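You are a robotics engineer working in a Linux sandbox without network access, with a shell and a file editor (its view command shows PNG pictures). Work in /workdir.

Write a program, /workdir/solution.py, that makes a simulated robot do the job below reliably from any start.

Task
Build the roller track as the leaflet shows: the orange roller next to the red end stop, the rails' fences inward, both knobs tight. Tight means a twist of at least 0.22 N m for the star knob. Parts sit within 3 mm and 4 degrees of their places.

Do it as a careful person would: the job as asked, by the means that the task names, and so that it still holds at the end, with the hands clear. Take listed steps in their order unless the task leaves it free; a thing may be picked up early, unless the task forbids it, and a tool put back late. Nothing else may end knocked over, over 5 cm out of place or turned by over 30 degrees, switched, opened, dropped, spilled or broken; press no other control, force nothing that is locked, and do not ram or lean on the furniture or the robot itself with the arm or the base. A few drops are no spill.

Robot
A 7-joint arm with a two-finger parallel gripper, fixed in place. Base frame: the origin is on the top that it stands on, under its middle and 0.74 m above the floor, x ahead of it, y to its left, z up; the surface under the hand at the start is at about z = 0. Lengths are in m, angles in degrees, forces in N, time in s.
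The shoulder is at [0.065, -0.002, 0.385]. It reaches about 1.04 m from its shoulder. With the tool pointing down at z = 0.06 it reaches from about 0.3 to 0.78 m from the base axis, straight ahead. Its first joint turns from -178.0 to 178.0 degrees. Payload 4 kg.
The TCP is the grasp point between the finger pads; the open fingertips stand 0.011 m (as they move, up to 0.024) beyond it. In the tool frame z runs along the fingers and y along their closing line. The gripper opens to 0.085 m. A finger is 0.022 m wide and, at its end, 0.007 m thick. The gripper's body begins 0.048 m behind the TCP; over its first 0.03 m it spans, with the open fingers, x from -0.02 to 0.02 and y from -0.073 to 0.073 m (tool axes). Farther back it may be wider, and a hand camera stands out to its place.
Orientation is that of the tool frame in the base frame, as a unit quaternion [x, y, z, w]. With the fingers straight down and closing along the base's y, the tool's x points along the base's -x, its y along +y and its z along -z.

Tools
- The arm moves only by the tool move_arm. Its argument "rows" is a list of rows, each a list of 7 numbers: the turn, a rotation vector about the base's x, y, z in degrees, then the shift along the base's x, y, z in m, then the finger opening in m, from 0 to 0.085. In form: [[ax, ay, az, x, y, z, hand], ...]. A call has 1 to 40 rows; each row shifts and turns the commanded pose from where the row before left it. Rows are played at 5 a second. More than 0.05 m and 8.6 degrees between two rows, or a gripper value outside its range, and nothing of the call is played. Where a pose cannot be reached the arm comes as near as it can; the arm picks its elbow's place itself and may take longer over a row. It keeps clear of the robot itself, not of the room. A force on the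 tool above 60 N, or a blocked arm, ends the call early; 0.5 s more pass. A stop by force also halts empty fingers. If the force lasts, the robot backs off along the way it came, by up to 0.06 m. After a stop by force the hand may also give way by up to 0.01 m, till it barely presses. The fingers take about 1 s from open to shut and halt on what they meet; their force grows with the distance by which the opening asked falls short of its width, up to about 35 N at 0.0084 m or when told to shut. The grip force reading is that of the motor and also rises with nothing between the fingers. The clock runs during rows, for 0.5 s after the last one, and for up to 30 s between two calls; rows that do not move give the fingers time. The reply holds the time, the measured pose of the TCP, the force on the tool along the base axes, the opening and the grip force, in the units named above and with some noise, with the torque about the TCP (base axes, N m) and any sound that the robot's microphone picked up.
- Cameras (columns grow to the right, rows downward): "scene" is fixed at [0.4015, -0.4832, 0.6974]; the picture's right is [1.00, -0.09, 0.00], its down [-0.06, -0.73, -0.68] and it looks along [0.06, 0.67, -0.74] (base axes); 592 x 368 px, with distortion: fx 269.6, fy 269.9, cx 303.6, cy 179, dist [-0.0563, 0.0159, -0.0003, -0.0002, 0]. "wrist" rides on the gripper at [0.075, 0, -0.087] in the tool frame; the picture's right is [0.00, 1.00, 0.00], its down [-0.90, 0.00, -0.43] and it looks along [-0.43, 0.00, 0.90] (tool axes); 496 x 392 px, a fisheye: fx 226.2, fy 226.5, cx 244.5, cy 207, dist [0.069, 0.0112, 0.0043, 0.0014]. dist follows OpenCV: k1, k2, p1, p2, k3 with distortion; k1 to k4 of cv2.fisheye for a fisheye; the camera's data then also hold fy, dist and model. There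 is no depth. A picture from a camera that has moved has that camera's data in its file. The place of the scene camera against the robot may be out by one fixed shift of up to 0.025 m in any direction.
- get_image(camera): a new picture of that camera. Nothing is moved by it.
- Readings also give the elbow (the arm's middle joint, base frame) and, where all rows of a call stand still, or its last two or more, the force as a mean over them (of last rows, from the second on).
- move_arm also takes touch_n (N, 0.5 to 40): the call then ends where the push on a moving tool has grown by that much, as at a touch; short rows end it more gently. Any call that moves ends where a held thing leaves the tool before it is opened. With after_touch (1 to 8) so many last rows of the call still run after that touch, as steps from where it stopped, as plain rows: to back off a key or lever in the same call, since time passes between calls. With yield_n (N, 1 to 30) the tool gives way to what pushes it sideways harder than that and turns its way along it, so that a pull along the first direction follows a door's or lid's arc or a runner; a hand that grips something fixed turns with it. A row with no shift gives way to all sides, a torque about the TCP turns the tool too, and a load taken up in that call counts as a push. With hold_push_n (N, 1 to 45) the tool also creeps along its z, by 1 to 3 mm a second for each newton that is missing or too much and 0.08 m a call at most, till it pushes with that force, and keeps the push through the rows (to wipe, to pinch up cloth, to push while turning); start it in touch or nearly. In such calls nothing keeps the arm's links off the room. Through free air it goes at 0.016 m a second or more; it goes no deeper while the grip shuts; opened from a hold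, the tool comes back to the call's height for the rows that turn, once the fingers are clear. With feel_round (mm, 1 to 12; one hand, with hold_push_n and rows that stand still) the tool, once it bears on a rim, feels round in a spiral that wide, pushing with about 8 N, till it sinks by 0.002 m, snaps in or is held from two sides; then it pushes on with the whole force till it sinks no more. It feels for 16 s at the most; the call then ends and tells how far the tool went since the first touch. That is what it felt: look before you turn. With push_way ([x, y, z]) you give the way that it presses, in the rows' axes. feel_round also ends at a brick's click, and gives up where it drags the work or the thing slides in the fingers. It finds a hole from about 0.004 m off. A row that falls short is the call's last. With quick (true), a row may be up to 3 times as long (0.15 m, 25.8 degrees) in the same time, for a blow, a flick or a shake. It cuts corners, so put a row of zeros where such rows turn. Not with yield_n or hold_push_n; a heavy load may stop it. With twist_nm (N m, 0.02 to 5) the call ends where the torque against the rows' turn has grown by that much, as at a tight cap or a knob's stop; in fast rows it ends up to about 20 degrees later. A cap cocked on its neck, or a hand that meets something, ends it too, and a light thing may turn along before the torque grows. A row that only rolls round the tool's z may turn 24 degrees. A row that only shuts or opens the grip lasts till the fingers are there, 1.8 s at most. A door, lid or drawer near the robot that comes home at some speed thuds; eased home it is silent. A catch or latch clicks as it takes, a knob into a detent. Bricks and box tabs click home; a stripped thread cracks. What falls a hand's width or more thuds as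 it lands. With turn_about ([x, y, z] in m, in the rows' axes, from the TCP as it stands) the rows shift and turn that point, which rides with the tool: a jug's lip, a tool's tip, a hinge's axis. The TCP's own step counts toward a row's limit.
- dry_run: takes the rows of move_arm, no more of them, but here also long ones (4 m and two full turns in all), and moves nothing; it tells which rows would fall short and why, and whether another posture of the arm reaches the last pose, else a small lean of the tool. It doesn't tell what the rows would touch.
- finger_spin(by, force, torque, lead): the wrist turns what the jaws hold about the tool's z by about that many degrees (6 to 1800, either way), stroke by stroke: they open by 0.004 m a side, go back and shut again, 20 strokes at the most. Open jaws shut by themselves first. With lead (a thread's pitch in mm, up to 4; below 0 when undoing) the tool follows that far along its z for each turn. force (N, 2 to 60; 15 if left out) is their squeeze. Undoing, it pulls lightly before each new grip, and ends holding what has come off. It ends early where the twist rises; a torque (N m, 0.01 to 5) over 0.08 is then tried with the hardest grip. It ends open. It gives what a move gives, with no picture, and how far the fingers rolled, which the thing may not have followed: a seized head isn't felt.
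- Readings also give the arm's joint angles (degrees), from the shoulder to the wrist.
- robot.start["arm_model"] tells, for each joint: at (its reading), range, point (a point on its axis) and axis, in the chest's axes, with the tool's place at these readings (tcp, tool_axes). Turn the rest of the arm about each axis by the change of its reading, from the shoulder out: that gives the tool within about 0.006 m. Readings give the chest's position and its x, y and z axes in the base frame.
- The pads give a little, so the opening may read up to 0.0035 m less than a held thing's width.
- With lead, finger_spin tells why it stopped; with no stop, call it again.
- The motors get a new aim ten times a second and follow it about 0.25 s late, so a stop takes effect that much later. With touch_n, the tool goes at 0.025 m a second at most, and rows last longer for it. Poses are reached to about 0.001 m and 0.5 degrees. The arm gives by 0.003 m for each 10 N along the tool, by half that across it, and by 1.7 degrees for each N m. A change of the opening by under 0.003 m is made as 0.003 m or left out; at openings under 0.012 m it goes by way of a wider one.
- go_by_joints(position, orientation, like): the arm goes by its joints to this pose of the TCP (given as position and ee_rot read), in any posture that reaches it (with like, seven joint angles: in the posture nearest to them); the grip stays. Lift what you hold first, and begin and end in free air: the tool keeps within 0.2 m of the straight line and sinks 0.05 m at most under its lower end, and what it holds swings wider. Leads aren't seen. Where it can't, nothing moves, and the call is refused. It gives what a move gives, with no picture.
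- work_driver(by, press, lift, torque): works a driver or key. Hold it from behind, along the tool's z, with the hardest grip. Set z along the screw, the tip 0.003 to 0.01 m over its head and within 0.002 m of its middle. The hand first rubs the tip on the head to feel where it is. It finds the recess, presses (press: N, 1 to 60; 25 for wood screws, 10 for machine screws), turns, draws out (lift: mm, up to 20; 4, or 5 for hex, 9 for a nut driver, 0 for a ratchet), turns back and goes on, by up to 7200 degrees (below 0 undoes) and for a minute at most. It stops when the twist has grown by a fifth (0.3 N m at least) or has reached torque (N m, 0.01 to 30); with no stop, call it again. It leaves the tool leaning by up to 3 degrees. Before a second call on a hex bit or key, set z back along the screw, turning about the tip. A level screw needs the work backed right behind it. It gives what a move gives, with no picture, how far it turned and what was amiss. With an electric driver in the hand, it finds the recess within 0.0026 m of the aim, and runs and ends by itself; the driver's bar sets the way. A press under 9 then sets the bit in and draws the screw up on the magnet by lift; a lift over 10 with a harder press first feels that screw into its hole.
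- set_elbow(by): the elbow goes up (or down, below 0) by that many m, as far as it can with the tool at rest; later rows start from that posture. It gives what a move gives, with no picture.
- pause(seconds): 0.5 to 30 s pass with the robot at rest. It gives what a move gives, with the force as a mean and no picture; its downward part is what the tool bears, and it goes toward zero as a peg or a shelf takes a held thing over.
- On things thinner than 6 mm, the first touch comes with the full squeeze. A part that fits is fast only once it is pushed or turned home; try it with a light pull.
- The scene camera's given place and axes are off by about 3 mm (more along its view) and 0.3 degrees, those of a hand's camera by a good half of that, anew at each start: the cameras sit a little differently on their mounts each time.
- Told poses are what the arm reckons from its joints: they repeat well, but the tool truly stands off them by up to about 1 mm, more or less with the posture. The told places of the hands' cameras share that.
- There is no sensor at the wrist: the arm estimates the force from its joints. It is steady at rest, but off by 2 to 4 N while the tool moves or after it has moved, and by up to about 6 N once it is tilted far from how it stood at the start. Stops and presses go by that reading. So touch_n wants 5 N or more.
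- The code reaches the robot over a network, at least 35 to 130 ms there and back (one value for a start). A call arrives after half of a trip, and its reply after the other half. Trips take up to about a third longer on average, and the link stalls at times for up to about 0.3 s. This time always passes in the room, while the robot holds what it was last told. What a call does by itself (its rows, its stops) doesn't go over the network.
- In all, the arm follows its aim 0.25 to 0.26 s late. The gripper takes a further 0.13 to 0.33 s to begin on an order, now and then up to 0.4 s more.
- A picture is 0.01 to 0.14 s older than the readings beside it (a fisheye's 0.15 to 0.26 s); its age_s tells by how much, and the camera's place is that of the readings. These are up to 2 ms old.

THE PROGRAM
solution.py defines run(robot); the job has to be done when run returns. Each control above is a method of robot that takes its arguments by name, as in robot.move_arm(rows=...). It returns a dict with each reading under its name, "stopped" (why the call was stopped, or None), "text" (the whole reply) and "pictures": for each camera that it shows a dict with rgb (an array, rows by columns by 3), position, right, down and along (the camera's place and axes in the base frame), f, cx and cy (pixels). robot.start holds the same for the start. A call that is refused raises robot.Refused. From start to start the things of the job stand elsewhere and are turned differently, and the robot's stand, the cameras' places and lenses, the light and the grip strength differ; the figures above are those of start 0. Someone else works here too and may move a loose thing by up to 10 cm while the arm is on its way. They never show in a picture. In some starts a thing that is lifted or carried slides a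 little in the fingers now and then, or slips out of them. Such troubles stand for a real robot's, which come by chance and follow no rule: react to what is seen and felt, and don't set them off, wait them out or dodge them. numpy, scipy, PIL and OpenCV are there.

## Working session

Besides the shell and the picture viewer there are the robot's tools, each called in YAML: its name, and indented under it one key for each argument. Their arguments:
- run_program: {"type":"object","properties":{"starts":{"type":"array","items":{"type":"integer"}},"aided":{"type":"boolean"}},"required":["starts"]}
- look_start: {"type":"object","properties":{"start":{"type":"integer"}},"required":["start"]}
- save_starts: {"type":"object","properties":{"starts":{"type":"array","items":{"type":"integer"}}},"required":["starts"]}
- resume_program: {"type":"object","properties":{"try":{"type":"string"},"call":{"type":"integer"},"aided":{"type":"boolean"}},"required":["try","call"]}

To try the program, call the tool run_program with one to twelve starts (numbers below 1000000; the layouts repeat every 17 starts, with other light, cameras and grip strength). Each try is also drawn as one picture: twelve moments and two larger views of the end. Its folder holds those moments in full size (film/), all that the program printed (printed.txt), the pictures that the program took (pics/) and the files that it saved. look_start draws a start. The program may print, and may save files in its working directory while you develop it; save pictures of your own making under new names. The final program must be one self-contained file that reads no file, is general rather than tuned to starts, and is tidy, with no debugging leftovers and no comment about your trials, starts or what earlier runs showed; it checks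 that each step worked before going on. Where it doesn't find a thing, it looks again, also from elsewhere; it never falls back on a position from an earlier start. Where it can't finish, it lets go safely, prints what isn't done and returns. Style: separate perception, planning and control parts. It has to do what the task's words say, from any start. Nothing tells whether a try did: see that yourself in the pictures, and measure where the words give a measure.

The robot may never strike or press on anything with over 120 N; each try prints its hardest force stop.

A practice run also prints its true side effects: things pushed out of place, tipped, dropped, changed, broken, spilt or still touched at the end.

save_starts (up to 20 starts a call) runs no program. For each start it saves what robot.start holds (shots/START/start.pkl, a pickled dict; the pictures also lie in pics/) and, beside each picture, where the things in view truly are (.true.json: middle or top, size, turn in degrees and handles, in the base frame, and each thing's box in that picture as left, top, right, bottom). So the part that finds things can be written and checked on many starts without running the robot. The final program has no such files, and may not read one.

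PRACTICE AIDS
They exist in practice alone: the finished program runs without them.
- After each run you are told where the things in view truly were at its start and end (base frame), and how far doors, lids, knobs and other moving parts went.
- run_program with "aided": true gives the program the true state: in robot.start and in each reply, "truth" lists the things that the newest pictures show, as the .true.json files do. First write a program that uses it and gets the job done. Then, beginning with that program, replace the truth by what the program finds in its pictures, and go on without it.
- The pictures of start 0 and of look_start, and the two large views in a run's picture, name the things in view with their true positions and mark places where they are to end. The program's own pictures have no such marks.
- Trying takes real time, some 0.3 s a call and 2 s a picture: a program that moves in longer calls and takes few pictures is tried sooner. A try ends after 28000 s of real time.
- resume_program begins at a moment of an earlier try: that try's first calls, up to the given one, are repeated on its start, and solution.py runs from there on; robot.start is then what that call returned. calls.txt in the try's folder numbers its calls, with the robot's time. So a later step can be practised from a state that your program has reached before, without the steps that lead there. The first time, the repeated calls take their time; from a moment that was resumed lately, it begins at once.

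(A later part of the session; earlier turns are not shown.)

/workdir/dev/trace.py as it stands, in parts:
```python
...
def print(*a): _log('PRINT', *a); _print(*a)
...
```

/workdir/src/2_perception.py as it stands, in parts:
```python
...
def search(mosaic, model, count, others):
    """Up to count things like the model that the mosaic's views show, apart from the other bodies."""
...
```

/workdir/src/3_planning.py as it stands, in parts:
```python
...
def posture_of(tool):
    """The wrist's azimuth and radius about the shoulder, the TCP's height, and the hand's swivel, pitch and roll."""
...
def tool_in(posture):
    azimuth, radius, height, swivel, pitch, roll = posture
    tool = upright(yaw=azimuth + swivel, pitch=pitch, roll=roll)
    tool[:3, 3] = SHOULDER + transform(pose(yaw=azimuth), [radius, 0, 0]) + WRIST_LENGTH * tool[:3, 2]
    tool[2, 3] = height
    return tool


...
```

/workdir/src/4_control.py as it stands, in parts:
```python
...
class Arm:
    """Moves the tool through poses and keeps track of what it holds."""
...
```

```bash
cd /workdir; f=runs/034_start275/trace.txt; grep -n PRINT $f; n=$(grep -n "PRINT Setback" $f | head -1 | cut -d: -f1); sed -n "$((n-32)),$((n+6))p" $f | cut -c1-300
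```

```text
224:PRINT Setback: the arm was held up on its way
445:PRINT Setback: the knob does not get tight
636:PRINT Setback: the knob does not get tight
824:PRINT The roller track is built.
#172 247.4 tighten.stroke.set_opening 1  [0.2265, 0.2002, 0.1059] y140.4 p-0.0 r-0.1 F [0.3, 1.1, 0.1] T [-0.38, -0.02, -0.12] g 0.0324 31.9 J [5, 96, -101, 140, -94, -102, 175] miss [ 0.4 -0.6 -0.   0.  -0.1 -0.3]
#173 251.2 tighten.stroke.turn 14 ['quick', 'twist_nm'] [0.2269, 0.1998, 0.1052] y-70.2 p-0.1 r0.1 F [0.0, -2.5, -1.0] T [-0.05, -0.36, 0.01] g 0.0324 31.6 J [42, 35, -9, 141, -120, -6, 0] miss [ 0.8  0.6 -0.7  0.  -0.1 -0.4]
#174 252.6 tighten.tighten.set_opening 1  [0.2269, 0.201, 0.1063] y-69.8 p-0.2 r-0.0 F [-1.6, 0.4, -0.6] T [-0.17, -0.43, -0.02] g 0.0492 0.0 J [42, 35, -10, 141, -121, -7, 0] miss [ 0.8  1.8  0.4 -0.1 -0.  -0. ]
#175 257.5 tighten.tighten.follow 16 ['quick'] [0.2253, 0.2004, 0.1056] y143.6 p0.1 r-0.1 F [-0.7, 2.1, -0.8] T [-0.26, -0.29, 0.06] g 0.0492 0.1 J [10, 107, -112, 140, -95, -117, 175] out of reach, approached as far as the arm can: row 15 (row 15: joint 6, 7 at its end (1 is at the shoulder); short
#176 259.3 tighten.stroke.set_opening 1  [0.2257, 0.2008, 0.1059] y143.6 p0.1 r-0.3 F [-0.8, 2.1, -1.4] T [-0.21, -0.34, 0.03] g 0.0372 31.3 J [9, 107, -112, 140, -95, -117, 175] miss [ 0.4  0.4  0.3  0.1 -0.1  0. ]
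#177 260.1 tighten.stroke.turn 16 ['quick', 'twist_nm'] [0.2257, 0.2008, 0.1059] y144.0 p0.3 r-0.3 F [1.4, 2.8, -1.4] T [-0.14, -0.35, 0.02] g 0.0372 31.3 J [10, 107, -112, 140, -95, -117, 175] out of reach, approached as far as the arm can: row 1 (row 1: joint 6, 7 at its end (1 is at the shoulder)
#178 261.4 tighten.tighten.set_opening 1  [0.2247, 0.2007, 0.1061] y144.0 p0.3 r-0.3 F [-0.6, 1.7, -1.6] T [-0.13, -0.23, -0.02] g 0.0488 0.1 J [10, 107, -112, 140, -95, -117, 175] miss [  -1.7    0.4    0.9    0.6   -0.1 -146.2]
#179 262.2 tighten.tighten.follow 16 ['quick'] [0.2238, 0.2, 0.1062] y144.6 p0.3 r-0.3 F [-0.2, 1.6, -1.8] T [-0.06, -0.21, -0.03] g 0.0488 0.1 J [10, 107, -112, 140, -95, -117, 175] out of reach, approached as far as the arm can: row 1 (row 1: joint 6, 7 at its end (1 is at the shoulder); short by 
#180 264.0 tighten.stroke.set_opening 1  [0.2246, 0.2015, 0.1063] y144.7 p0.4 r-0.6 F [1.7, 4.2, -1.0] T [-0.02, -0.19, -0.03] g 0.0372 31.8 J [10, 106, -111, 140, -95, -117, 175] miss [ 0.8  1.5  0.1  0.1 -0.3  0.1]
#181 264.8 tighten.stroke.turn 16 ['quick', 'twist_nm'] [0.2246, 0.2015, 0.1063] y145.1 p0.4 r-0.6 F [3.6, 3.9, -1.4] T [0.22, -0.2, 0.02] g 0.0372 31.5 J [10, 106, -111, 140, -95, -117, 175] out of reach, approached as far as the arm can: row 1 (row 1: joint 6, 7 at its end (1 is at the shoulder); 
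#182 266.6 tighten.tighten.set_opening 1  [0.2246, 0.2015, 0.1063] y145.2 p0.4 r-0.6 F [-0.7, -0.1, -1.1] T [0.04, -0.11, -0.04] g 0.0488 0.0 J [10, 106, -111, 140, -95, -117, 176] miss [  -1.7    1.2    2.     1.    -0.  -145. ]
#183 267.3 tighten.tighten.follow 16 ['quick'] [0.2246, 0.2015, 0.1063] y145.2 p0.4 r-0.6 F [-0.7, -0.1, -1.3] T [0.04, -0.12, -0.03] g 0.0488 0.1 J [10, 106, -111, 140, -95, -117, 176] out of reach, approached as far as the arm can: row 1 (row 1: joint 6, 7 at its end (1 is at the shoulder); short 
#184 268.7 tighten.stroke.set_opening 1  [0.2247, 0.2015, 0.1064] y145.2 p0.4 r-0.6 F [-0.6, 0.0, -0.8] T [0.04, -0.11, -0.03] g 0.0372 31.8 J [10, 106, -111, 140, -95, -117, 176] miss [0.1 0.  0.1 0.  0.  0. ]
#185 269.4 tighten.stroke.turn 16 ['quick', 'twist_nm'] [0.2246, 0.2015, 0.1064] y145.1 p0.4 r-0.6 F [2.4, 0.8, -1.2] T [0.07, -0.08, 0.0] g 0.0372 32.1 J [10, 106, -111, 140, -95, -117, 175] out of reach, approached as far as the arm can: row 1 (row 1: joint 6, 7 at its end (1 is at the shoulder); 
#186 270.6 tighten.tighten.set_opening 1  [0.2235, 0.2012, 0.1063] y145.1 p0.4 r-0.6 F [-0.2, -0.2, -1.0] T [0.07, -0.05, -0.08] g 0.0488 0.1 J [10, 106, -111, 141, -95, -117, 175] miss [  -2.9    0.9    2.8    1.    -0.  -145.1]
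#187 271.3 tighten.tighten.follow 16 ['quick'] [0.2216, 0.2006, 0.1073] y146.2 p0.9 r-1.1 F [0.0, 0.1, -1.6] T [0.04, -0.01, -0.06] g 0.0488 0.3 J [11, 106, -111, 141, -95, -116, 175] out of reach, approached as far as the arm can: row 1 (row 1: joint 6, 7 at its end (1 is at the shoulder); short by
#188 272.9 tighten.stroke.set_opening 1  [0.223, 0.2024, 0.1081] y146.1 p0.5 r-1.4 F [0.9, 3.4, 2.6] T [-0.1, -0.36, -0.01] g 0.0372 31.7 J [10, 106, -111, 141, -95, -116, 175] miss [ 1.4  1.8  0.8  0.4  0.1 -0. ]
#189 273.7 tighten.stroke.turn 16 ['quick', 'twist_nm'] [0.2228, 0.2024, 0.1081] y146.4 p0.8 r-1.3 F [2.7, 4.8, 0.7] T [-0.08, -0.27, -0.07] g 0.0372 32.0 J [11, 106, -112, 141, -95, -117, 175] out of reach, approached as far as the arm can: row 1 (row 1: joint 6, 7 at its end (1 is at the shoulder)
#190 275.3 tighten.tighten.set_opening 1  [0.2228, 0.2024, 0.1081] y146.4 p0.8 r-1.3 F [-0.1, 0.7, -0.6] T [-0.21, -0.23, -0.08] g 0.0488 0.0 J [11, 106, -112, 141, -95, -117, 175] miss [  -3.5    2.2    5.4    2.1    0.1 -143.8]
#191 276.0 tighten.tighten.follow 16 ['quick'] [0.2228, 0.2024, 0.1081] y146.4 p0.8 r-1.3 F [-0.3, 0.7, -0.8] T [-0.22, -0.26, -0.08] g 0.0488 0.1 J [11, 106, -112, 141, -95, -117, 175] out of reach, approached as far as the arm can: row 1 (row 1: joint 6, 7 at its end (1 is at the shoulder); short 
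#192 277.4 tighten.stroke.set_opening 1  [0.2229, 0.2024, 0.1082] y146.4 p0.8 r-1.3 F [-0.4, 0.7, -0.2] T [-0.21, -0.29, -0.08] g 0.0372 32.0 J [11, 106, -112, 141, -95, -117, 175] miss [0.1 0.  0.1 0.  0.  0. ]
#193 278.1 tighten.stroke.turn 16 ['quick', 'twist_nm'] [0.2228, 0.2024, 0.1082] y146.4 p0.8 r-1.3 F [2.4, 1.7, -0.5] T [-0.2, -0.28, -0.03] g 0.0372 31.3 J [11, 106, -112, 141, -95, -117, 175] out of reach, approached as far as the arm can: row 1 (row 1: joint 6, 7 at its end (1 is at the shoulder)
#194 279.3 tighten.tighten.set_opening 1  [0.2217, 0.2019, 0.1081] y146.4 p0.8 r-1.4 F [-0.6, 0.6, 0.1] T [-0.11, -0.31, -0.05] g 0.0488 0.0 J [11, 106, -112, 141, -95, -117, 175] miss [  -4.5    1.7    6.3    2.2    0.3 -143.8]
#195 280.0 tighten.tighten.follow 16 ['quick'] [0.2208, 0.2015, 0.1081] y147.4 p0.8 r-1.4 F [-0.5, 0.2, 0.2] T [-0.01, -0.3, -0.11] g 0.0488 0.1 J [11, 106, -112, 142, -95, -117, 175] out of reach, approached as far as the arm can: row 1 (row 1: joint 6, 7 at its end (1 is at the shoulder); short by
#196 281.9 tighten.stroke.set_opening 1  [0.2207, 0.2032, 0.1086] y147.4 p1.0 r-1.7 F [2.1, 3.9, -1.0] T [-0.03, -0.08, -0.11] g 0.0372 31.1 J [11, 105, -111, 142, -95, -117, 175] miss [-0.1  1.7  0.5  0.1 -0.4 -0. ]
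#197 282.6 tighten.stroke.turn 16 ['quick', 'twist_nm'] [0.2206, 0.2032, 0.1086] y147.9 p1.3 r-1.6 F [3.1, 4.6, -0.7] T [0.02, -0.24, -0.06] g 0.0372 30.7 J [12, 105, -111, 142, -95, -117, 175] out of reach, approached as far as the arm can: row 1 (row 1: joint 6, 7 at its end (1 is at the shoulder)
#198 284.2 tighten.tighten.set_opening 1  [0.2206, 0.2032, 0.1085] y147.9 p1.3 r-1.6 F [-0.8, 0.2, -0.8] T [-0.05, -0.22, -0.12] g 0.0488 0.1 J [12, 105, -111, 142, -95, -117, 175] miss [  -5.4    3.4    7.5    2.8   -0.2 -142.4]
#199 284.9 tighten.tighten.follow 16 ['quick'] [0.22, 0.203, 0.1086] y148.0 p1.3 r-1.6 F [-0.7, 0.5, -0.1] T [-0.04, -0.21, -0.08] g 0.0488 0.1 J [12, 105, -111, 142, -95, -116, 175] out of reach, approached as far as the arm can: row 1 (row 1: joint 6, 7 at its end (1 is at the shoulder); short by 
#200 286.1 tighten.stroke.set_opening 1  [0.2197, 0.2037, 0.1092] y148.2 p1.3 r-1.8 F [1.1, 4.1, 0.0] T [0.0, -0.24, -0.05] g 0.0372 32.4 J [12, 105, -112, 142, -95, -117, 175] miss [-0.3  0.7  0.6  0.2 -0.1  0.3]
#201 286.8 tighten.stroke.turn 16 ['quick', 'twist_nm'] [0.2197, 0.2037, 0.1092] y148.2 p1.3 r-1.8 F [1.2, 4.1, -0.1] T [0.01, -0.23, -0.04] g 0.0372 31.5 J [12, 105, -112, 142, -95, -117, 175] out of reach, approached as far as the arm can: row 1 (row 1: joint 6, 7 at its end (1 is at the shoulder)
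#202 288.0 tighten.tighten.set_opening 1  [0.2184, 0.2024, 0.1091] y148.3 p1.4 r-1.7 F [0.3, 1.6, 0.1] T [-0.16, 0.06, -0.06] g 0.0488 0.1 J [12, 105, -111, 142, -95, -117, 175] miss [  -7.6    2.6    8.9    3.    -0.1 -141.9]
#203 288.7 tighten.tighten.follow 16 ['quick'] [0.217, 0.202, 0.109] y149.2 p1.4 r-1.7 F [0.4, 2.9, 0.0] T [-0.24, 0.13, 0.07] g 0.0488 0.1 J [13, 105, -111, 142, -96, -117, 175] out of reach, approached as far as the arm can: row 1 (row 1: joint 4, 6, 7 at its end (1 is at the shoulder); short by 0
PRINT Setback: the arm was held up on its way
#204 289.7 let_go 2  [0.2166, 0.2022, 0.1793] y149.3 p1.4 r-1.9 F [1.2, 2.9, -2.2] T [-0.41, 0.1, -0.11] g 0.0488 0.0 J [11, 90, -117, 139, -109, -109, 175] miss [-0.4  0.2  0.3  0.2 -0.1  0.1]
    UNWIND
#205 291.0 travel._uw.unwind 5  [0.2144, 0.2016, 0.3289] y149.2 p1.5 r-2.0 F [0.3, 3.0, -1.3] T [-0.54, -0.11, -0.24] g 0.0852 0.1 J [13, 75, -136, 124, -130, -117, 175] out of reach, approached as far as the arm can: row 4 (row 4: joint 6, 7 at its end (1 is at the shoulder); short by 0.011 m and 0
#206 303.1 survey.travel._uw.unwind 0 ['position', 'orientation', 'like'] [0.271, 0.2915, 0.3802] y54.3 p-0.1 r0.1 F [-0.7, 2.3, -0.3] T [-0.6, -0.18, -0.07] g 0.0852 0.0 J [51, 9, -3, 101, 0, 69, 0]
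#207 306.2 survey.travel.follow 12  [0.0604, 0.3801, 0.3194] y90.0 p-15.2 r-0.1 F [-1.0, 3.5, 0.3] T [-0.62, -0.28, -0.18] g 0.0852 0.0 J [69, 7, -22, 119, 5, 38, -5] miss [ 0.  -0.8 -0.3  0.1 -0.  -0.2]
#208 307.2 survey.shoot.rest 0  [0.0606, 0.3801, 0.3196] y89.8 p-15.2 r-0.1 F [-1.0, 3.6, 0.3] T [-0.63, -0.29, -0.19] g 0.0852 0.0 J [69, 7, -22, 119, 5, 38, -5]
```

View /workdir/runs/034_start275/film.png

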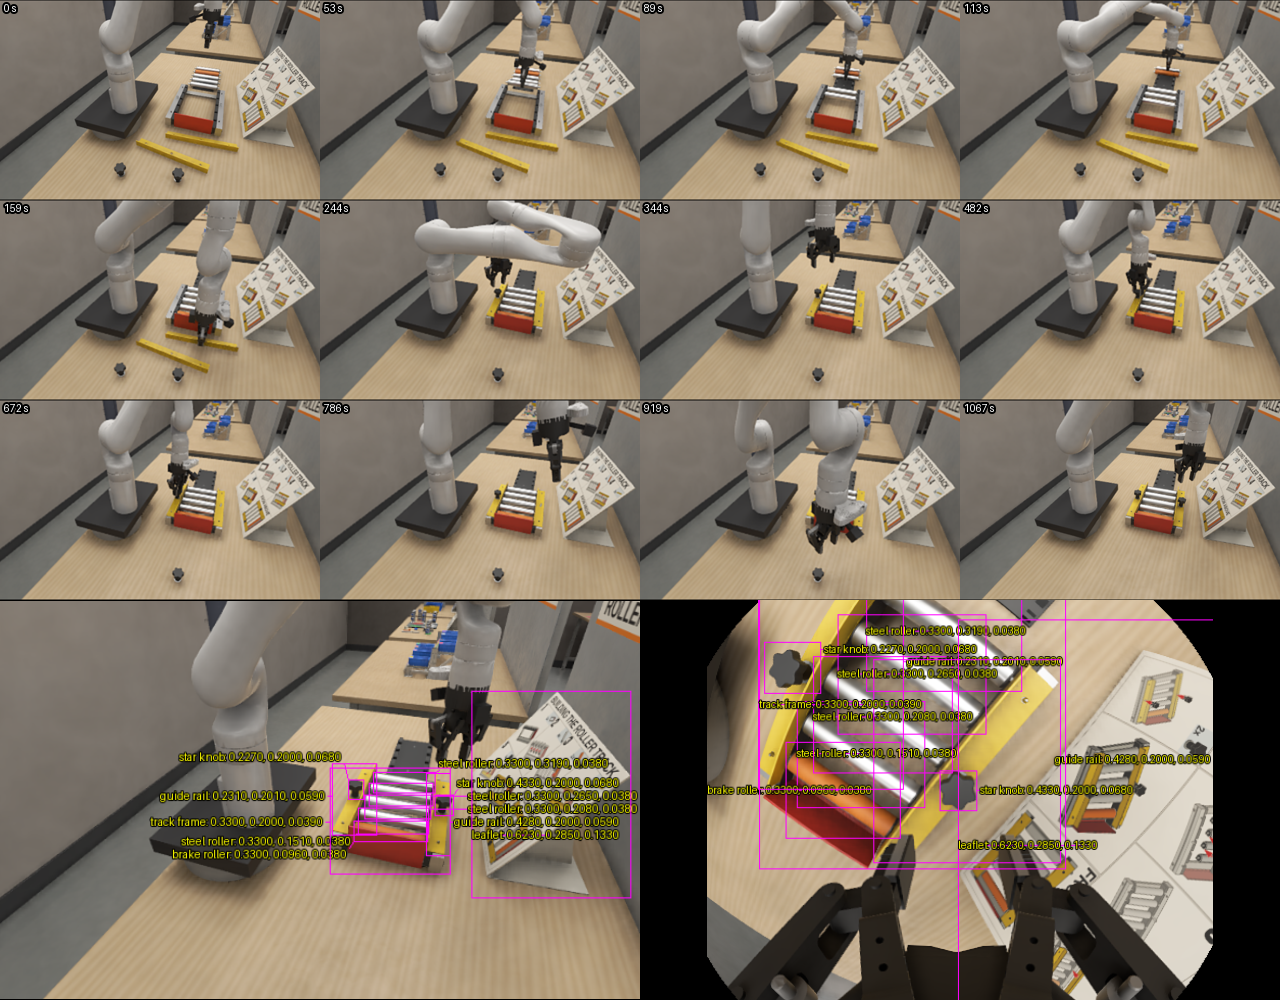

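```bash
cd /workdir; f=runs/034_start275/trace.txt; sed -n "150,192p" $f | sed 's/ F \[[^]]*\] T \[[^]]*\]//' | cut -c1-260
```

```text
#136 184.5 take.look.shoot.rest 0  [0.2809, -0.1094, 0.0702] y-8.6 p3.0 r0.5 g 0.0223 0.0 J [-26, 43, 0, 141, -27, -1, 45]
    fit71 v35 ranked.settle rail s0.94 w0.86 moved [-0.18  0.23  0.04  0.02 -0.05 -0.08] at [281.7 -89.3   0.1] -8.4
#138 186.6 take.feel_to 1 ['touch_n'] [0.2798, -0.1102, 0.0353] y-8.1 p3.0 r0.0 g 0.0223 0.2 J [-29, 50, -4, 141, -26, -10, 44] miss [ 0.1 -0.4 -0.3 -0.1  0.1  0.2]
#139 188.0 take.set_opening 1  [0.2798, -0.1102, 0.0353] y-8.1 p3.0 r0.0 g 0.0029 27.1 J [-29, 50, -4, 141, -26, -10, 44] miss [ 0.1 -0.4 -0.3 -0.1  0.1  0.2]
#140 189.1 take.follow 3  [0.2796, -0.111, 0.0809] y-8.1 p2.8 r-0.4 g 0.0029 27.0 J [-23, 40, 2, 141, -27, 0, 44] miss [-0.2 -0.8  0.6 -0.5 -0.1  0. ]
#141 194.4 aim.travel.follow 23  [0.3659, 0.1992, 0.1302] y-89.6 p3.4 r0.2 g 0.0029 27.0 J [57, 39, 38, 124, -54, 32, -67] miss [-0.4  0.9 -0.7  0.3 -0.1  0.4]
#142 195.5 put.aim.look.shoot.rest 0  [0.3661, 0.1987, 0.1306] y-89.6 p3.4 r0.2 g 0.0029 27.2 J [57, 39, 38, 124, -53, 33, -67]
    fit72 v36 aim.fit_held rail s0.88 w0.85 moved [-0.22 -0.05  0.02 -0.09  0.01 -0.09] at [387.4 199.6  95.4] -89.7
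    fit73 v36 aim.fit_held rail s0.87 w0.85 moved [-0.23 -0.07  0.1  -0.13  0.05 -0.08] at [387.3 199.6  95.5] -89.7
    fit74 v36 aim.locate_frame frame s0.76 w0.64 moved [ 0.27  0.13 -0.12  0.03 -0.07 -0.05] at [330.  199.2  -0.1] -90.1
#144 197.6 put.lay_rail.follow 3  [0.4116, 0.1985, 0.1131] y-90.2 p3.2 r-0.0 g 0.0029 27.4 J [53, 44, 37, 117, -53, 35, -67] miss [ 0.8  0.1 -0.   0.1  0.  -0.2]
#145 198.3 put.lay_rail.follow 1  [0.4103, 0.1986, 0.1015] y-90.0 p2.7 r0.2 g 0.0029 27.0 J [52, 45, 36, 117, -55, 34, -66] miss [-0.5  0.2 -0.6 -0.5 -0.2 -0.1]
#146 199.7 put.lay_rail.feel_to 1 ['touch_n'] [0.4112, 0.1981, 0.0815] y-90.0 p3.2 r0.2 g 0.0029 27.8 J [50, 48, 33, 118, -59, 32, -61] miss [ 0.4 -0.3  1.4  0.1 -0.1 -0.1]
#147 200.8 release.set_opening 1  [0.4103, 0.1981, 0.0802] y-90.0 p3.3 r-0.2 g 0.0139 0.0 J [50, 48, 33, 117, -59, 32, -61] miss [-0.5 -0.3  0.1  0.2  0.3 -0. ]
#148 201.6 release.follow 1  [0.411, 0.1955, 0.1213] y-89.9 p3.7 r-0.3 g 0.0139 0.0 J [52, 43, 38, 117, -53, 37, -66] miss [ 0.6 -0.3  1.2  0.4  0.1  0.1]
#149 202.9 check_seated.follow 1  [0.41, 0.1944, 0.1362] y-90.1 p3.6 r-0.3 g 0.0811 0.1 J [54, 41, 40, 117, -50, 39, -69] miss [-1.1 -0.1 -0.1 -0.2  0.  -0.2]
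#150 203.9 check_seated.look.shoot.rest 0  [0.41, 0.1943, 0.136] y-90.0 p3.5 r-0.4 g 0.0848 0.2 J [54, 41, 40, 117, -50, 39, -69]
    fit75 v37 inspect.locate_frame frame s0.67 w0.64 moved [ 0.14  0.52  0.2  -0.12 -0.04 -0.03] at [330.5 199.1   0.2] -90.1
    fit76 v37 check_seated.inspect rail s0.89 w0.72 moved [ 0.03  0.06 -0.16  0.33 -0.48  0.04] at [432.5 198.7  46.1] -90.1
#152 210.8 approach.travel.follow 27  [0.1463, -0.226, 0.1495] y-89.0 p3.2 r-0.2 g 0.0499 0.1 J [-42, 29, 37, 141, -45, 25, 31] miss [ 0.5 -0.  -0.1  0.1  0.1 -0.1]
#153 211.9 approach.look.shoot.rest 0  [0.1464, -0.2256, 0.1493] y-89.0 p3.1 r-0.3 g 0.0499 0.1 J [-41, 29, 37, 141, -45, 25, 31]
    fit77 v38 ranked.settle knob s0.89 w0.87 moved [-0.43  0.06 -0.11  0.   -0.   -0.13] at [ 145.7 -220.8   -0.1] 30.9
#155 213.5 take.follow 2  [0.1457, -0.2228, 0.0842] y-88.9 p3.1 r-0.1 g 0.0499 0.0 J [-70, 40, 0, 142, -77, 0, 59] miss [ 0.  -0.  -0.3  0.   0.1  0.3]
#156 214.5 take.look.shoot.rest 0  [0.1459, -0.2231, 0.0847] y-88.9 p3.1 r0.0 g 0.0499 0.1 J [-70, 39, 0, 142, -77, 0, 59]
    fit78 v39 ranked.settle knob s0.92 w0.91 moved [ 0.26  0.72 -0.22  0.    0.   -0.08] at [ 145.6 -220.1   -0.3] 30.8
#158 216.6 take.feel_to 1 ['touch_n'] [0.1447, -0.2198, 0.0487] y-89.4 p3.2 r0.0 g 0.0499 0.0 J [-89, 52, -25, 142, -67, -20, 48] miss [-0.6  0.5 -0.5  0.2 -0.1 -0.2]
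#159 218.5 take.set_opening 1  [0.1447, -0.2197, 0.0489] y-89.3 p3.2 r0.0 g 0.0324 31.9 J [-89, 52, -25, 142, -66, -20, 48] miss [-0.6  0.6 -0.3  0.2 -0.1 -0.2]
#160 220.3 take.follow 3  [0.1448, -0.22, 0.0939] y-89.4 p3.2 r0.0 g 0.0324 31.8 J [-84, 39, -19, 142, -100, -11, 80] miss [ 0.1 -0.3  0.  -0.   0.  -0.1]
#161 228.1 aim.travel.follow 34  [0.2272, 0.2007, 0.1257] y79.8 p3.2 r0.1 g 0.0324 31.5 J [7, 55, -67, 136, -104, -53, 128] miss [-1.5  1.8 -0.7  0.1  0.2 -0.1]
#162 229.2 put.aim.look.shoot.rest 0  [0.2275, 0.2005, 0.1256] y79.8 p3.2 r0.1 g 0.0324 31.6 J [7, 55, -67, 136, -104, -53, 128]
    fit79 v40 aim.fit_held knob s0.86 w0.82 moved [-0.51  0.06 -0.12 -0.02 -0.03  0.02] at [226.7 199.3  76.7] 79.6
    fit80 v40 aim.fit_held knob s0.84 w0.77 moved [-0.8   0.08 -0.73 -0.14 -0.59 -0.16] at [226.6 199.   76.1] 79.5
    fit81 v40 aim.locate_frame frame s0.70 w0.47 moved [-0.71 -1.14  1.04 -0.05 -0.    0.09] at [329.4 199.8   1. ] -90.0
#164 230.6 put.start_knob.follow 1  [0.2283, 0.2003, 0.1183] y80.1 p3.2 r0.1 g 0.0324 31.9 J [8, 56, -66, 136, -103, -52, 127] miss [ 0.3 -0.7  0.4 -0.1  0.1 -0.1]
#165 231.7 put.start_knob.feel_to 1 ['touch_n'] [0.2272, 0.2006, 0.1054] y80.2 p3.2 r-0.1 g 0.0324 32.1 J [10, 58, -63, 137, -99, -52, 124] miss [-0.8 -0.4  0.  -0.2 -0.1 -0. ]
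#166 234.0 put.start_knob 9 ['hold_push_n'] [0.2277, 0.2002, 0.1052] y20.6 p3.2 r-0.1 g 0.0324 31.6 J [9, 53, -56, 137, -101, -41, 71] miss [-1.1  1.2 -0.2 -0.1  0.   0.4]
#167 235.8 release.set_opening 1  [0.2277, 0.2002, 0.1052] y20.3 p3.2 r-0.1 g 0.0492 0.1 J [9, 52, -56, 137, -101, -41, 71] miss [ 0.   0.  -0.  -0.  -0.  -0.3]
#168 236.5 release.follow 1  [0.2304, 0.2012, 0.1442] y19.9 p3.0 r-0.0 g 0.0492 0.1 J [4, 48, -65, 135, -113, -45, 79] miss [ 0.6  0.1 -0.9  0.1 -0.1 -0.4]
    UNWIND
#169 238.4 travel._uw.unwind 6  [0.2299, 0.2006, 0.3782] y19.9 p3.1 r-0.0 g 0.0492 0.0 J [-23, 34, -107, 112, -149, -81, 106] miss [-0.5 -0.6 -1.3 -0.   0.1 -0. ]
#170 244.0 tighten.travel.follow 24  [0.226, 0.1996, 0.1447] y138.8 p0.0 r-0.3 g 0.0492 0.1 J [5, 90, -106, 139, -102, -101, 173] miss [-0.1 -1.2 -1.2  0.1 -0.2 -1.9]
#171 246.1 tighten.tighten.feel_to 1 ['touch_n'] [0.2268, 0.2004, 0.1058] y140.3 p-0.1 r-0.1 g 0.0492 0.0 J [5, 96, -101, 140, -94, -102, 175] miss [ 0.7 -0.4 -0.1  0.1  0.  -0.4]
#172 247.4 tighten.stroke.set_opening 1  [0.2265, 0.2002, 0.1059] y140.4 p-0.0 r-0.1 g 0.0324 31.9 J [5, 96, -101, 140, -94, -102, 175] miss [ 0.4 -0.6 -0.   0.  -0.1 -0.3]
```

```bash
cd /workdir; f=runs/034_start275/trace.txt; sed -n "238,285p;432,446p" $f | sed 's/ F \[[^]]*\]//' | cut -c1-240
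```

```text
#220 324.2 survey.shoot.rest 0  [0.1911, -0.3578, 0.3187] y-69.9 p-15.3 r0.0 T [-0.44, 0.05, -0.16] g 0.0852 0.0 J [-20, 7, 55, 121, -12, 39, 14]
#222 344.4 look_round.travel.follow 32  [0.2487, 0.1778, 0.2471] y140.2 p-0.1 r-1.2 T [-0.41, -0.1, 0.12] g 0.0852 0.1 J [34, 8, -9, 133, 1, 37, 95] miss [-0.7 -2.   0.4  0.1 -0.1  0.1]
#223 345.4 examine_studs.look_round.look.shoot.rest 0  [0.2489, 0.1779, 0.2472] y140.2 p0.0 r-1.3 T [-0.48, -0.13, 0.1] g 0.0852 0.1 J [34, 8, -9, 133, 1, 37, 95]
#225 350.1 look_round.travel.follow 20  [0.261, 0.1341, 0.2321] y49.8 p-0.1 r25.2 T [-0.28, -0.11, 0.14] g 0.0852 0.0 J [17, 19, 10, 129, -27, 52, 63] miss [-0.6  0.3  0.5  0.3  0.3 -0.2]
#226 351.1 examine_studs.look_round.look.shoot.rest 0  [0.2611, 0.1342, 0.2325] y50.0 p-0.2 r25.0 T [-0.26, -0.1, 0.16] g 0.0852 0.0 J [17, 19, 10, 129, -27, 52, 63]
#228 354.3 look_round.travel.follow 13  [0.2547, 0.2321, 0.2439] y50.0 p24.9 r-0.1 T [-0.25, -0.17, 0.19] g 0.0852 0.0 J [58, 30, 12, 105, -4, 69, 6] miss [-0.2  0.5 -0.5 -0.1 -0.1 -0.1]
#229 355.4 examine_studs.look_round.look.shoot.rest 0  [0.2549, 0.2321, 0.2441] y49.9 p24.8 r-0.0 T [-0.25, -0.21, 0.21] g 0.0852 0.1 J [58, 30, 12, 105, -4, 69, 6]
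#231 359.6 look_round.travel.follow 13  [0.1576, 0.2209, 0.2319] y49.9 p0.0 r-25.0 T [-0.18, 0.11, -0.17] g 0.0852 0.0 J [80, 20, -12, 128, 28, 52, -64] miss [ 0.1 -0.5 -0.4 -0.   0.1 -0.1]
#232 360.7 examine_studs.look_round.look.shoot.rest 0  [0.1577, 0.2212, 0.2321] y49.8 p-0.0 r-25.0 T [-0.19, 0.16, -0.18] g 0.0852 0.0 J [80, 20, -12, 128, 28, 52, -64]
    fit95 v46 inspect_stud.locate_frame frame s0.78 w0.76 moved [ 1.15 -1.22 -0.74  0.05 -0.05  0.15] at [329.3 198.9  -0.7] -90.1
    fit96 v46 ranked.<genexpr> knob s0.59 w0.53 moved [-0.17 -0.49  5.4  -0.01 -0.01 16.62] at [226.8 199.3  54.4] -73.5
    fit97 v46 ranked.<genexpr> knob s0.71 w0.68 moved [-0.84 -0.25  6.08 -0.   -0.01  0.46] at [226.7 199.8  55.1] -69.7
    fit98 v46 ranked.<genexpr> knob s0.67 w0.66 moved [ -0.89  -0.1    5.82   0.    -0.02 -16.96] at [226.6 199.8  54.8] -67.1
#234 366.6 look_round.travel.follow 18  [0.3743, 0.1689, 0.2352] y28.3 p-13.1 r-0.1 T [-0.27, 0.32, -0.06] g 0.0852 0.2 J [20, 14, -9, 129, 6, 22, -6] miss [ 0.1  0.9 -0.3 -0.  -0.1  0.2]
#235 367.7 examine_studs.look_round.look.shoot.rest 0  [0.3742, 0.169, 0.2353] y28.3 p-13.1 r-0.2 T [-0.22, 0.32, -0.05] g 0.0852 0.0 J [20, 14, -9, 129, 6, 22, -6]
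#237 370.1 look_round.travel.follow 9  [0.4366, 0.125, 0.2313] y28.2 p0.0 r25.0 T [-0.04, -0.17, -0.03] g 0.0852 0.0 J [-14, 34, -22, 104, -12, 54, 31] miss [-0.2 -0.3  0.2  0.   0.1  0.1]
#238 371.2 examine_studs.look_round.look.shoot.rest 0  [0.4367, 0.1251, 0.2314] y28.2 p-0.1 r24.9 T [-0.05, -0.17, -0.03] g 0.0852 0.0 J [-14, 34, -22, 104, -12, 54, 31]
#240 373.6 look_round.travel.follow 9  [0.4673, 0.2179, 0.2437] y28.1 p24.9 r0.0 T [-0.12, -0.27, -0.08] g 0.0852 0.1 J [23, 48, -10, 68, 6, 88, -5] miss [ 0.4 -0.1  0.   0.1 -0.  -0.2]
#241 374.6 examine_studs.look_round.look.shoot.rest 0  [0.4673, 0.2177, 0.2439] y28.2 p24.8 r0.0 T [-0.09, -0.23, -0.1] g 0.0852 0.1 J [23, 48, -10, 68, 6, 88, -4]
#243 377.1 look_round.travel.follow 9  [0.3734, 0.2448, 0.2309] y28.3 p0.2 r-25.1 T [-0.29, 0.02, -0.17] g 0.0852 0.0 J [53, 32, -1, 104, 27, 58, -44] miss [ 0.2  0.5 -0.6 -0.2  0.2 -0.1]
#244 378.1 examine_studs.look_round.look.shoot.rest 0  [0.3732, 0.2444, 0.2312] y28.3 p0.2 r-25.1 T [-0.24, 0.04, -0.17] g 0.0852 0.1 J [53, 32, -1, 104, 27, 58, -44]
    fit99 v51 inspect_stud.locate_frame frame s0.71 w0.60 moved [-1.25  0.84 -0.48 -0.07 -0.04  0.1 ] at [330.1 200.2  -0.5] -90.0
    fit100 v50 ranked.<genexpr> knob s0.12 w0.07 moved [ 1.9  -0.92 -2.29 -0.    0.   -2.01] at [431.2 198.3  53.7] -92.0
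    fit101 v50 ranked.<genexpr> knob s0.09 w0.06 moved [  2.89  -0.63  -3.68   0.     0.   -11.99] at [432.5 197.2  52.3] -82.0
    fit102 v50 ranked.<genexpr> knob s0.10 w0.07 moved [-3.93  1.62 -0.53  0.   -0.   12.86] at [430.8 204.2  55.5] -37.2
    stock 5.2s [('leaflet', 0.527, 0.279, 0.0, 3), ('rack', 0.331, 0.413, 0.019, 0), ('rack', 0.33, 0.469, 0.018, 0), ('rack', 0.33, 0.525, 0.018, 0), ('rack', 0.33, 0.637, 0.018, 0), ('rack', 0.33, 0.581, 0.019, 0), ('knob', 0.329, -0.18, 
#246 391.7 tighten.travel.follow 26  [0.2272, 0.2009, 0.1387] y170.6 p0.0 r0.3 T [-0.19, -0.07, -0.08] g 0.0492 0.0 J [25, 33, -33, 139, 55, 21, 63] miss [ 0.1 -0.2  0.2 -0.3 -0.   0.2]
#247 393.8 tighten.tighten.feel_to 1 ['touch_n'] [0.2276, 0.2015, 0.0977] y170.5 p-0.4 r-0.1 T [-0.38, -0.06, 0.0] g 0.0492 0.0 J [40, 37, -11, 141, 75, 7, 45] miss [ 0.5  0.4 -0.8  0.2  0.3  0. ]
#248 395.2 tighten.stroke.set_opening 1  [0.2269, 0.2003, 0.0982] y170.2 p-0.2 r0.1 T [-0.4, -0.13, -0.01] g 0.0324 31.3 J [40, 37, -12, 141, 74, 7, 45] miss [-0.2 -0.8 -0.3 -0.1  0.2 -0.2]
#249 397.3 tighten.stroke.turn 8 ['quick', 'twist_nm'] [0.2269, 0.2003, 0.0978] y50.2 p-0.0 r0.1 T [-0.5, 0.25, -0.11] g 0.0324 31.9 J [49, 36, 0, 141, 17, 1, -17] miss [-0.9 -0.2 -0.7  0.1  0.1 -0.7]
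#250 398.1 stroke.resists.turn 1  [0.2269, 0.2003, 0.0978] y45.7 p-0.0 r0.1 T [-0.48, 0.14, 0.0] g 0.0324 32.3 J [49, 36, 0, 141, 15, 1, -19] miss [-1.  -0.2 -0.3  0.1  0.1 -0.2]
#251 398.8 stroke.resists.turn 1  [0.2268, 0.2003, 0.0977] y40.2 p-0.1 r-0.0 T [-0.51, 0.11, -0.02] g 0.0324 31.3 J [49, 36, 0, 141, 12, 1, -22] miss [-1.1 -0.1 -0.4  0.  -0.1 -0.6]
#252 399.6 stroke.resists.turn 1  [0.2269, 0.2003, 0.0977] y35.3 p-0.1 r-0.0 T [-0.37, -0.11, -0.07] g 0.0324 31.4 J [49, 36, 0, 141, 9, 1, -24] miss [-1.  -0.1 -0.4  0.  -0.1 -0.6]
#253 400.3 stroke.resists.turn 1  [0.2269, 0.2003, 0.0977] y30.4 p-0.1 r-0.0 T [-0.19, 0.0, 0.14] g 0.0324 31.7 J [49, 36, 0, 141, 7, 1, -26] miss [-1.  -0.1 -0.4  0.  -0.1 -0.5]
#254 401.3 stroke.resists.turn 1  [0.2269, 0.2003, 0.0977] y25.3 p-0.1 r-0.0 T [-0.3, 0.08, 0.09] g 0.0324 32.5 J [49, 36, 0, 141, 4, 1, -29] miss [-1.  -0.  -0.3 -0.  -0.1 -0.6]
#255 402.0 stroke.resists.turn 1  [0.2268, 0.2003, 0.0977] y20.5 p0.0 r-0.1 T [0.04, -0.03, 0.06] g 0.0324 31.8 J [50, 36, 0, 141, 2, 1, -31] miss [-1.2  0.  -0.3 -0.1 -0.  -0.4]
#256 402.8 stroke.resists.turn 1  [0.2271, 0.2, 0.0977] y15.3 p-0.0 r-0.0 T [-0.35, -0.07, 0.03] g 0.0324 31.4 J [49, 36, 0, 141, 0, 1, -34] miss [-0.9 -0.2 -0.3 -0.   0.  -0.6]
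#257 403.5 stroke.resists.turn 1  [0.2271, 0.2001, 0.0977] y10.6 p0.0 r-0.1 T [-0.14, 0.03, -0.07] g 0.0324 31.1 J [50, 36, 0, 141, -2, 1, -36] miss [-0.9 -0.1 -0.3 -0.1  0.  -0.3]
#258 404.2 stroke.resists.turn 1  [0.2271, 0.2, 0.0977] y5.4 p0.0 r-0.1 T [-0.6, 0.14, 0.02] g 0.0324 31.9 J [50, 36, 0, 141, -5, 1, -39] miss [-0.9 -0.1 -0.3 -0.1  0.  -0.5]
#259 405.0 stroke.resists.turn 1  [0.2271, 0.2, 0.0977] y0.7 p0.0 r-0.1 T [-0.6, -0.27, -0.08] g 0.0324 31.4 J [50, 36, 0, 141, -7, 1, -41] miss [-0.9 -0.1 -0.3 -0.1  0.  -0.2]
#260 405.8 stroke.resists.turn 1  [0.2271, 0.2, 0.0977] y-4.4 p0.1 r-0.1 T [-0.37, -0.14, -0.09] g 0.0324 32.3 J [50, 36, 0, 141, -10, 1, -43] miss [-0.9 -0.  -0.2 -0.1  0.1 -0.2]
#261 406.5 stroke.resists.turn 1  [0.2271, 0.2001, 0.0976] y-9.6 p-0.0 r-0.2 T [0.11, -0.21, 0.03] g 0.0324 31.1 J [50, 36, 0, 141, -13, 1, -46] miss [-0.9  0.1 -0.3 -0.2  0.  -0.5]
#262 407.3 stroke.resists.turn 1  [0.2271, 0.2001, 0.0976] y-14.6 p-0.0 r-0.2 T [-0.18, -0.06, 0.07] g 0.0324 32.0 J [50, 36, 0, 141, -15, 1, -48] miss [-0.8  0.2 -0.3 -0.2  0.1 -0.4]
#263 408.0 stroke.resists.turn 1  [0.2271, 0.2, 0.0976] y-19.5 p-0.0 r-0.2 T [0.04, -0.19, 0.14] g 0.0324 31.9 J [50, 36, 1, 141, -18, 1, -51] miss [-0.8  0.1 -0.3 -0.2  0.1 -0.3]
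#264 408.8 stroke.resists.turn 1  [0.2271, 0.2, 0.0976] y-24.5 p-0.0 r-0.2 T [-0.11, -0.02, 0.08] g 0.0324 31.7 J [50, 36, 1, 141, -20, 2, -53] miss [-0.8  0.1 -0.3 -0.2  0.1 -0.3]
#265 409.5 stroke.resists.turn 1  [0.2271, 0.2, 0.0976] y-29.7 p0.1 r-0.1 T [-0.3, 0.03, -0.05] g 0.0324 31.8 J [50, 36, 1, 141, -23, 2, -56] miss [-0.8  0.2 -0.3 -0.1  0.2 -0.5]
#266 410.2 stroke.resists.turn 1  [0.2271, 0.2, 0.0976] y-34.6 p0.1 r-0.1 T [-0.35, 0.05, -0.08] g 0.0324 31.5 J [50, 36, 1, 141, -25, 2, -58] miss [-0.7  0.2 -0.2 -0.1  0.2 -0.4]
#267 411.0 stroke.resists.turn 1  [0.2271, 0.2, 0.0975] y-39.3 p0.1 r-0.1 T [-0.19, 0.14, -0.16] g 0.0324 32.2 J [51, 36, 1, 141, -28, 2, -60] miss [-0.7  0.2 -0.3 -0.1  0.2 -0.1]
#414 537.0 stroke.resists.turn 1  [0.2275, 0.2, 0.0975] y-9.4 p-0.3 r0.0 T [-0.46, -0.58, -0.11] g 0.0324 31.5 J [50, 36, 1, 141, -15, 1, -43] miss [ 0.1  0.1 -0.3 -0.  -0.3 -0.3]
#415 537.8 stroke.resists.turn 1  [0.2274, 0.1999, 0.0975] y-14.5 p-0.3 r0.0 T [-0.55, -0.4, -0.21] g 0.0324 31.4 J [51, 36, 1, 141, -18, 1, -46] miss [ 0.   0.1 -0.3 -0.1 -0.3 -0.3]
#416 538.5 stroke.resists.turn 1  [0.2273, 0.1999, 0.0975] y-19.5 p-0.5 r-0.0 T [-0.2, 0.0, -0.12] g 0.0324 31.9 J [51, 36, 1, 141, -20, 1, -48] miss [-0.1  0.1 -0.3 -0.2 -0.4 -0.3]
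#417 539.3 stroke.resists.turn 1  [0.2274, 0.1997, 0.0975] y-24.6 p-0.3 r0.1 T [-0.73, -0.33, 0.01] g 0.0324 31.6 J [51, 36, 1, 141, -23, 1, -51] miss [ 0.1 -0.1 -0.3 -0.1 -0.3 -0.5]
#418 540.0 stroke.resists.turn 1  [0.2273, 0.1997, 0.0975] y-29.2 p-0.4 r0.1 T [-0.4, -0.37, -0.02] g 0.0324 32.2 J [51, 36, 1, 141, -25, 1, -53] miss [-0.  -0.  -0.3 -0.1 -0.4 -0. ]
#419 540.8 stroke.resists.turn 1  [0.2273, 0.1997, 0.0974] y-34.4 p-0.3 r0.1 T [-0.75, -0.35, -0.01] g 0.0324 32.0 J [51, 36, 1, 141, -28, 1, -56] miss [ 0.   0.  -0.4 -0.1 -0.3 -0.3]
#420 541.5 stroke.resists.turn 1  [0.2272, 0.1996, 0.0973] y-39.3 p-0.3 r0.2 T [-0.7, -0.32, 0.08] g 0.0324 32.0 J [51, 36, 1, 141, -30, 1, -58] miss [-0.1 -0.1 -0.5 -0.  -0.3 -0.1]
#421 542.3 stroke.resists.turn 1  [0.2272, 0.1996, 0.0973] y-44.3 p-0.3 r0.2 T [-0.25, -0.29, 0.03] g 0.0324 32.1 J [51, 36, 1, 141, -33, 1, -60] miss [-0.  -0.  -0.5 -0.  -0.3 -0.2]
#422 543.1 stroke.resists.turn 1  [0.2272, 0.1996, 0.0973] y-49.4 p-0.3 r0.1 T [-0.09, -0.18, -0.01] g 0.0324 32.0 J [51, 36, 2, 141, -36, 1, -63] miss [ 0.   0.  -0.5 -0.1 -0.3 -0.2]
#423 543.9 stroke.resists.turn 1  [0.2272, 0.1996, 0.0973] y-54.4 p-0.5 r0.1 T [-0.13, -0.21, -0.03] g 0.0324 31.3 J [52, 36, 2, 141, -38, 1, -65] miss [ 0.1  0.  -0.5 -0.3 -0.3 -0.3]
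#424 544.6 stroke.resists.turn 1  [0.2271, 0.1995, 0.0973] y-59.3 p-0.3 r0.2 T [-0.25, -0.25, -0.11] g 0.0324 31.5 J [52, 36, 2, 141, -41, 1, -68] miss [-0.  -0.  -0.5 -0.2 -0.3 -0.2]
#425 545.4 stroke.resists.turn 1  [0.227, 0.1995, 0.0973] y-64.3 p-0.3 r0.2 T [-0.3, -0.47, -0.08] g 0.0324 32.3 J [52, 36, 2, 141, -43, 1, -70] miss [-0.1 -0.  -0.5 -0.2 -0.3 -0.1]
#426 546.1 stroke.resists.turn 1  [0.227, 0.1995, 0.0972] y-69.2 p-0.3 r0.2 T [-0.26, -0.34, -0.07] g 0.0324 31.6 J [52, 36, 2, 141, -46, 1, -73] miss [-0.  -0.  -0.6 -0.2 -0.3 -0.1]
PRINT Setback: the knob does not get tight
#427 547.3 let_go.set_opening 1  [0.2258, 0.2, 0.0975] y-69.2 p-0.1 r0.1 T [-0.43, -0.23, -0.05] g 0.0473 0.1 J [52, 36, 2, 142, -46, 1, -72] miss [-1.2  0.5 -0.3 -0.  -0.1 -0.1]
```

```bash
cd /workdir; sed -n 166,174p runs/034_start275/calls.txt | cut -c1-400; grep -c UNWIND runs/0{15,17,19,23,26,29,34}_*/trace.txt | grep -v ':0'; grep -c "unwind 0 " runs/0{15,17,19,23,26,29,34}_*/trace.txt | grep -v ':0'; echo; grep -c "out of reach" runs/0{23,26,29,34}_*/trace.txt | grep -v ':0'
```

```text
166 234.0 s move_arm
167 235.8 s move_arm
168 236.5 s move_arm
169 238.4 s move_arm
170 244.0 s move_arm
171 246.1 s move_arm
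172 247.4 s move_arm
173 251.2 s move_arm
174 252.6 s move_arm
runs/029_start18/trace.txt:2
runs/029_start26/trace.txt:2
runs/034_start275/trace.txt:2
runs/029_start18/trace.txt:2
runs/029_start26/trace.txt:2
runs/034_start275/trace.txt:1

runs/023_start252/trace.txt:2
runs/034_start275/trace.txt:16
```

```bash
cd /workdir; cat > dev/j1.py <<'E'
import re,glob,numpy as np
for f in sorted(glob.glob('/workdir/runs/0[123][0-9]_*/trace.txt')):
    if int(f.split('/')[-2][:3])<19: continue
    J=[];W=[]
    for l in open(f):
        m=re.search(r' J \[([^]]*)\]',l)
        if m: J.append([int(x) for x in m[1].split(',')]); W.append(l.split()[0]+l.split()[2])
    J=np.array(J)
    if len(J) and (np.abs(J[:,2]).max()>75 or np.abs(J[:,4]).max()>95 or J[:,5].min()<-25 or np.abs(J[:,6]).max()>160):
        print(f.split('/')[-2],'J2max',J[:,1].max(),'J3',J[:,2].min(),J[:,2].max(),'J5',J[:,4].min(),J[:,4].max(),'J6min',J[:,5].min(),W[J[:,5].argmin()],'J7',J[:,6].min(),J[:,6].max())
E
python3 dev/j1.py; grep "out of reach" runs/023_start252/trace.txt | cut -c1-420
```

```text
019_start217 J2max 79 J3 -34 76 J5 -76 48 J6min -14 #118take.feel_to J7 -87 88
019_start220 J2max 39 J3 -80 75 J5 -34 49 J6min 39 #1survey.travel.follow J7 -46 30
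019_start222 J2max 69 J3 -29 80 J5 -71 41 J6min -18 #153take.feel_to J7 -70 83
019_start223 J2max 81 J3 -34 76 J5 -70 58 J6min -11 #138take.feel_to J7 -78 84
019_start224 J2max 77 J3 -84 68 J5 -30 81 J6min -16 #163take.feel_to J7 -62 27
019_start229 J2max 82 J3 -10 107 J5 -74 0 J6min -11 #119take.set_opening J7 -84 63
020_start0 J2max 81 J3 -90 78 J5 -70 85 J6min -9 #70take.feel_to J7 -117 68
020_start2 J2max 84 J3 -85 76 J5 -149 21 J6min -98 #422let_go J7 -77 168
020_start3 J2max 92 J3 -90 113 J5 -41 171 J6min -109 #344_tr.travel.follow J7 -170 63
020_start6 J2max 89 J3 -105 70 J5 -63 109 J6min -18 #46_tr.travel.follow J7 -87 125
020_start9 J2max 114 J3 -115 100 J5 -67 110 J6min -13 #162_tr.travel.follow J7 -121 121
021_start0 J2max 78 J3 -13 78 J5 -57 9 J6min 2 #127put.lay_roller.feel_to J7 -55 70
021_start1 J2max 97 J3 -38 121 J5 -37 159 J6min -117 #104_tr.travel.follow J7 -175 46
021_start10 J2max 85 J3 -95 80 J5 -129 63 J6min -97 #475set_down.release.follow J7 -67 147
021_start15 J2max 76 J3 -94 -5 J5 1 96 J6min 6 #29put.lay_roller.feel_to J7 -109 0
021_start3 J2max 78 J3 -11 84 J5 -49 24 J6min 1 #115put.lay_roller.feel_to J7 -55 52
021_start5 J2max 73 J3 -82 52 J5 -11 102 J6min 3 #45_tr.travel.follow J7 -136 15
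022_start0 J2max 103 J3 -85 81 J5 -58 166 J6min -45 #289_tr.travel.follow J7 -69 111
022_start12 J2max 86 J3 -61 51 J5 -28 118 J6min -9 #87put.lay_roller.feel_to J7 -102 52
022_start15 J2max 91 J3 -78 59 J5 -57 86 J6min -43 #268set_down.release.follow J7 -115 85
022_start5 J2max 93 J3 -128 53 J5 -30 62 J6min -10 #176take.feel_to J7 -148 80
022_start6 J2max 82 J3 -118 107 J5 -50 166 J6min -71 #336set_down.release.follow J7 -165 65
023_start245 J2max 67 J3 -40 77 J5 -55 48 J6min -7 #86put.lay_roller.feel_to J7 -82 82
023_start254 J2max 71 J3 -71 30 J5 -40 104 J6min -3 #87put.lay_roller.feel_to J7 -115 78
024_start11 J2max 66 J3 -61 79 J5 -53 143 J6min -91 #107travel._uw.unwind J7 -142 126
024_start15 J2max 74 J3 -104 69 J5 -54 96 J6min -7 #151put.lay_roller.feel_to J7 -102 94
024_start4 J2max 83 J3 -100 86 J5 -113 107 J6min -8 #263take.feel_to J7 -96 115
024_start5 J2max 64 J3 -42 80 J5 -74 63 J6min -14 #280take.feel_to J7 -167 168
024_start6 J2max 69 J3 -70 55 J5 -45 72 J6min -6 #29put.lay_roller.feel_to J7 -124 163
025_start15 J2max 78 J3 -124 30 J5 -42 74 J6min -1 #174set_down.feel_to J7 -98 79
025_start4 J2max 113 J3 -76 77 J5 -55 115 J6min -13 #255take.feel_to J7 -111 110
025_start5 J2max 64 J3 -78 52 J5 -49 77 J6min -9 #42take.feel_to J7 -171 155
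025_start6 J2max 69 J3 -99 39 J5 -63 75 J6min -26 #147set_down.feel_to J7 -112 75
029_start17 J2max 77 J3 -29 80 J5 -73 31 J6min -7 #138take.feel_to J7 -65 101
029_start18 J2max 83 J3 -65 106 J5 -48 175 J6min -83 #325set_down.release.follow J7 -173 94
029_start25 J2max 115 J3 -77 68 J5 -53 93 J6min -9 #138take.feel_to J7 -154 89
029_start26 J2max 80 J3 -75 69 J5 -115 130 J6min -102 #388travel._uw.unwind J7 -123 80
030_start33 J2max 74 J3 -79 31 J5 -15 106 J6min -7 #22take.feel_to J7 -108 47
031_start33 J2max 69 J3 -90 31 J5 -6 75 J6min -14 #79set_down.release.set_opening J7 -99 45
032_start17 J2max 105 J3 -102 79 J5 -62 144 J6min -104 #1550travel._uw.unwind J7 -142 100
034_start275 J2max 107 J3 -136 79 J5 -149 78 J6min -117 #175tighten.tighten.follow J7 -91 176
#124 196.9 survey.travel.follow 20  [0.3278, 0.6798, 0.3008] y-0.7 p0.0 r6.1 F [-1.4, -1.7, -0.5] T [0.38, -0.03, 0.07] g 0.0852 0.0 J [68, 71, 32, 2, -34, 101, -68] out of reach, approached as far as the arm can: row 5 (row 5: joint 4 at its end (1 is at the shoulder); short by 0.022 m and 0.0 degrees) miss [267.7 299.7 -19.1  -6.9  16.7 -89.2]
#126 198.9 survey.travel.follow 16  [0.3268, 0.6792, 0.3102] y-0.7 p-0.2 r6.4 F [-0.7, -0.1, 0.1] T [0.04, -0.09, 0.1] g 0.0852 0.0 J [68, 70, 32, 2, -34, 101, -68] out of reach, approached as far as the arm can: row 1 (row 1: joint 4 at its end (1 is at the shoulder); short by 0.01 m and 0.0 degrees) miss [106.1 334.8  -9.7  -2.6  16.9 -64.4]
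```

```bash
cd /workdir; cp solution.py /tmp/sol_trace.py; cat > solution.py <<'E'
import numpy as np
from scipy.spatial.transform import Rotation
E
cat src/[1-5]*.py >> solution.py; cat >> solution.py <<'E'
def run(robot):
    arm = Arm(robot)
    print(arm.state['position'], arm.state['joint angles'], arm.state['elbow'])
    print({k: v for k, v in robot.start.items() if k == 'arm_model'})
    here = posture_of(arm.tool)[0]
    def go(az, r, h, like=True):
        plain = tool_in([az, r, h, 0, 0, 0])
        try:
            s = robot.go_by_joints(position=plain[:3, 3].tolist(), orientation=Rotation.from_matrix(plain[:3, :3]).as_quat().tolist(), like=[float(az), 15, 0, 100, 0, 65, 0])
            print('OK', az, r, h, s['time'], s['position'], s['joint angles']); return True
        except robot.Refused as e:
            print('refused', az, r, h, e)
    for az, r, h in [(here, .36, .38), (here, .30, .38), (here, .42, .38), (here, .36, .48), (here - 30, .36, .38), (here + 30, .36, .38), (0, .36, .45)]:
        if go(az, r, h): break
E
python3 -m py_compile solution.py
```

```text
(no output)
```

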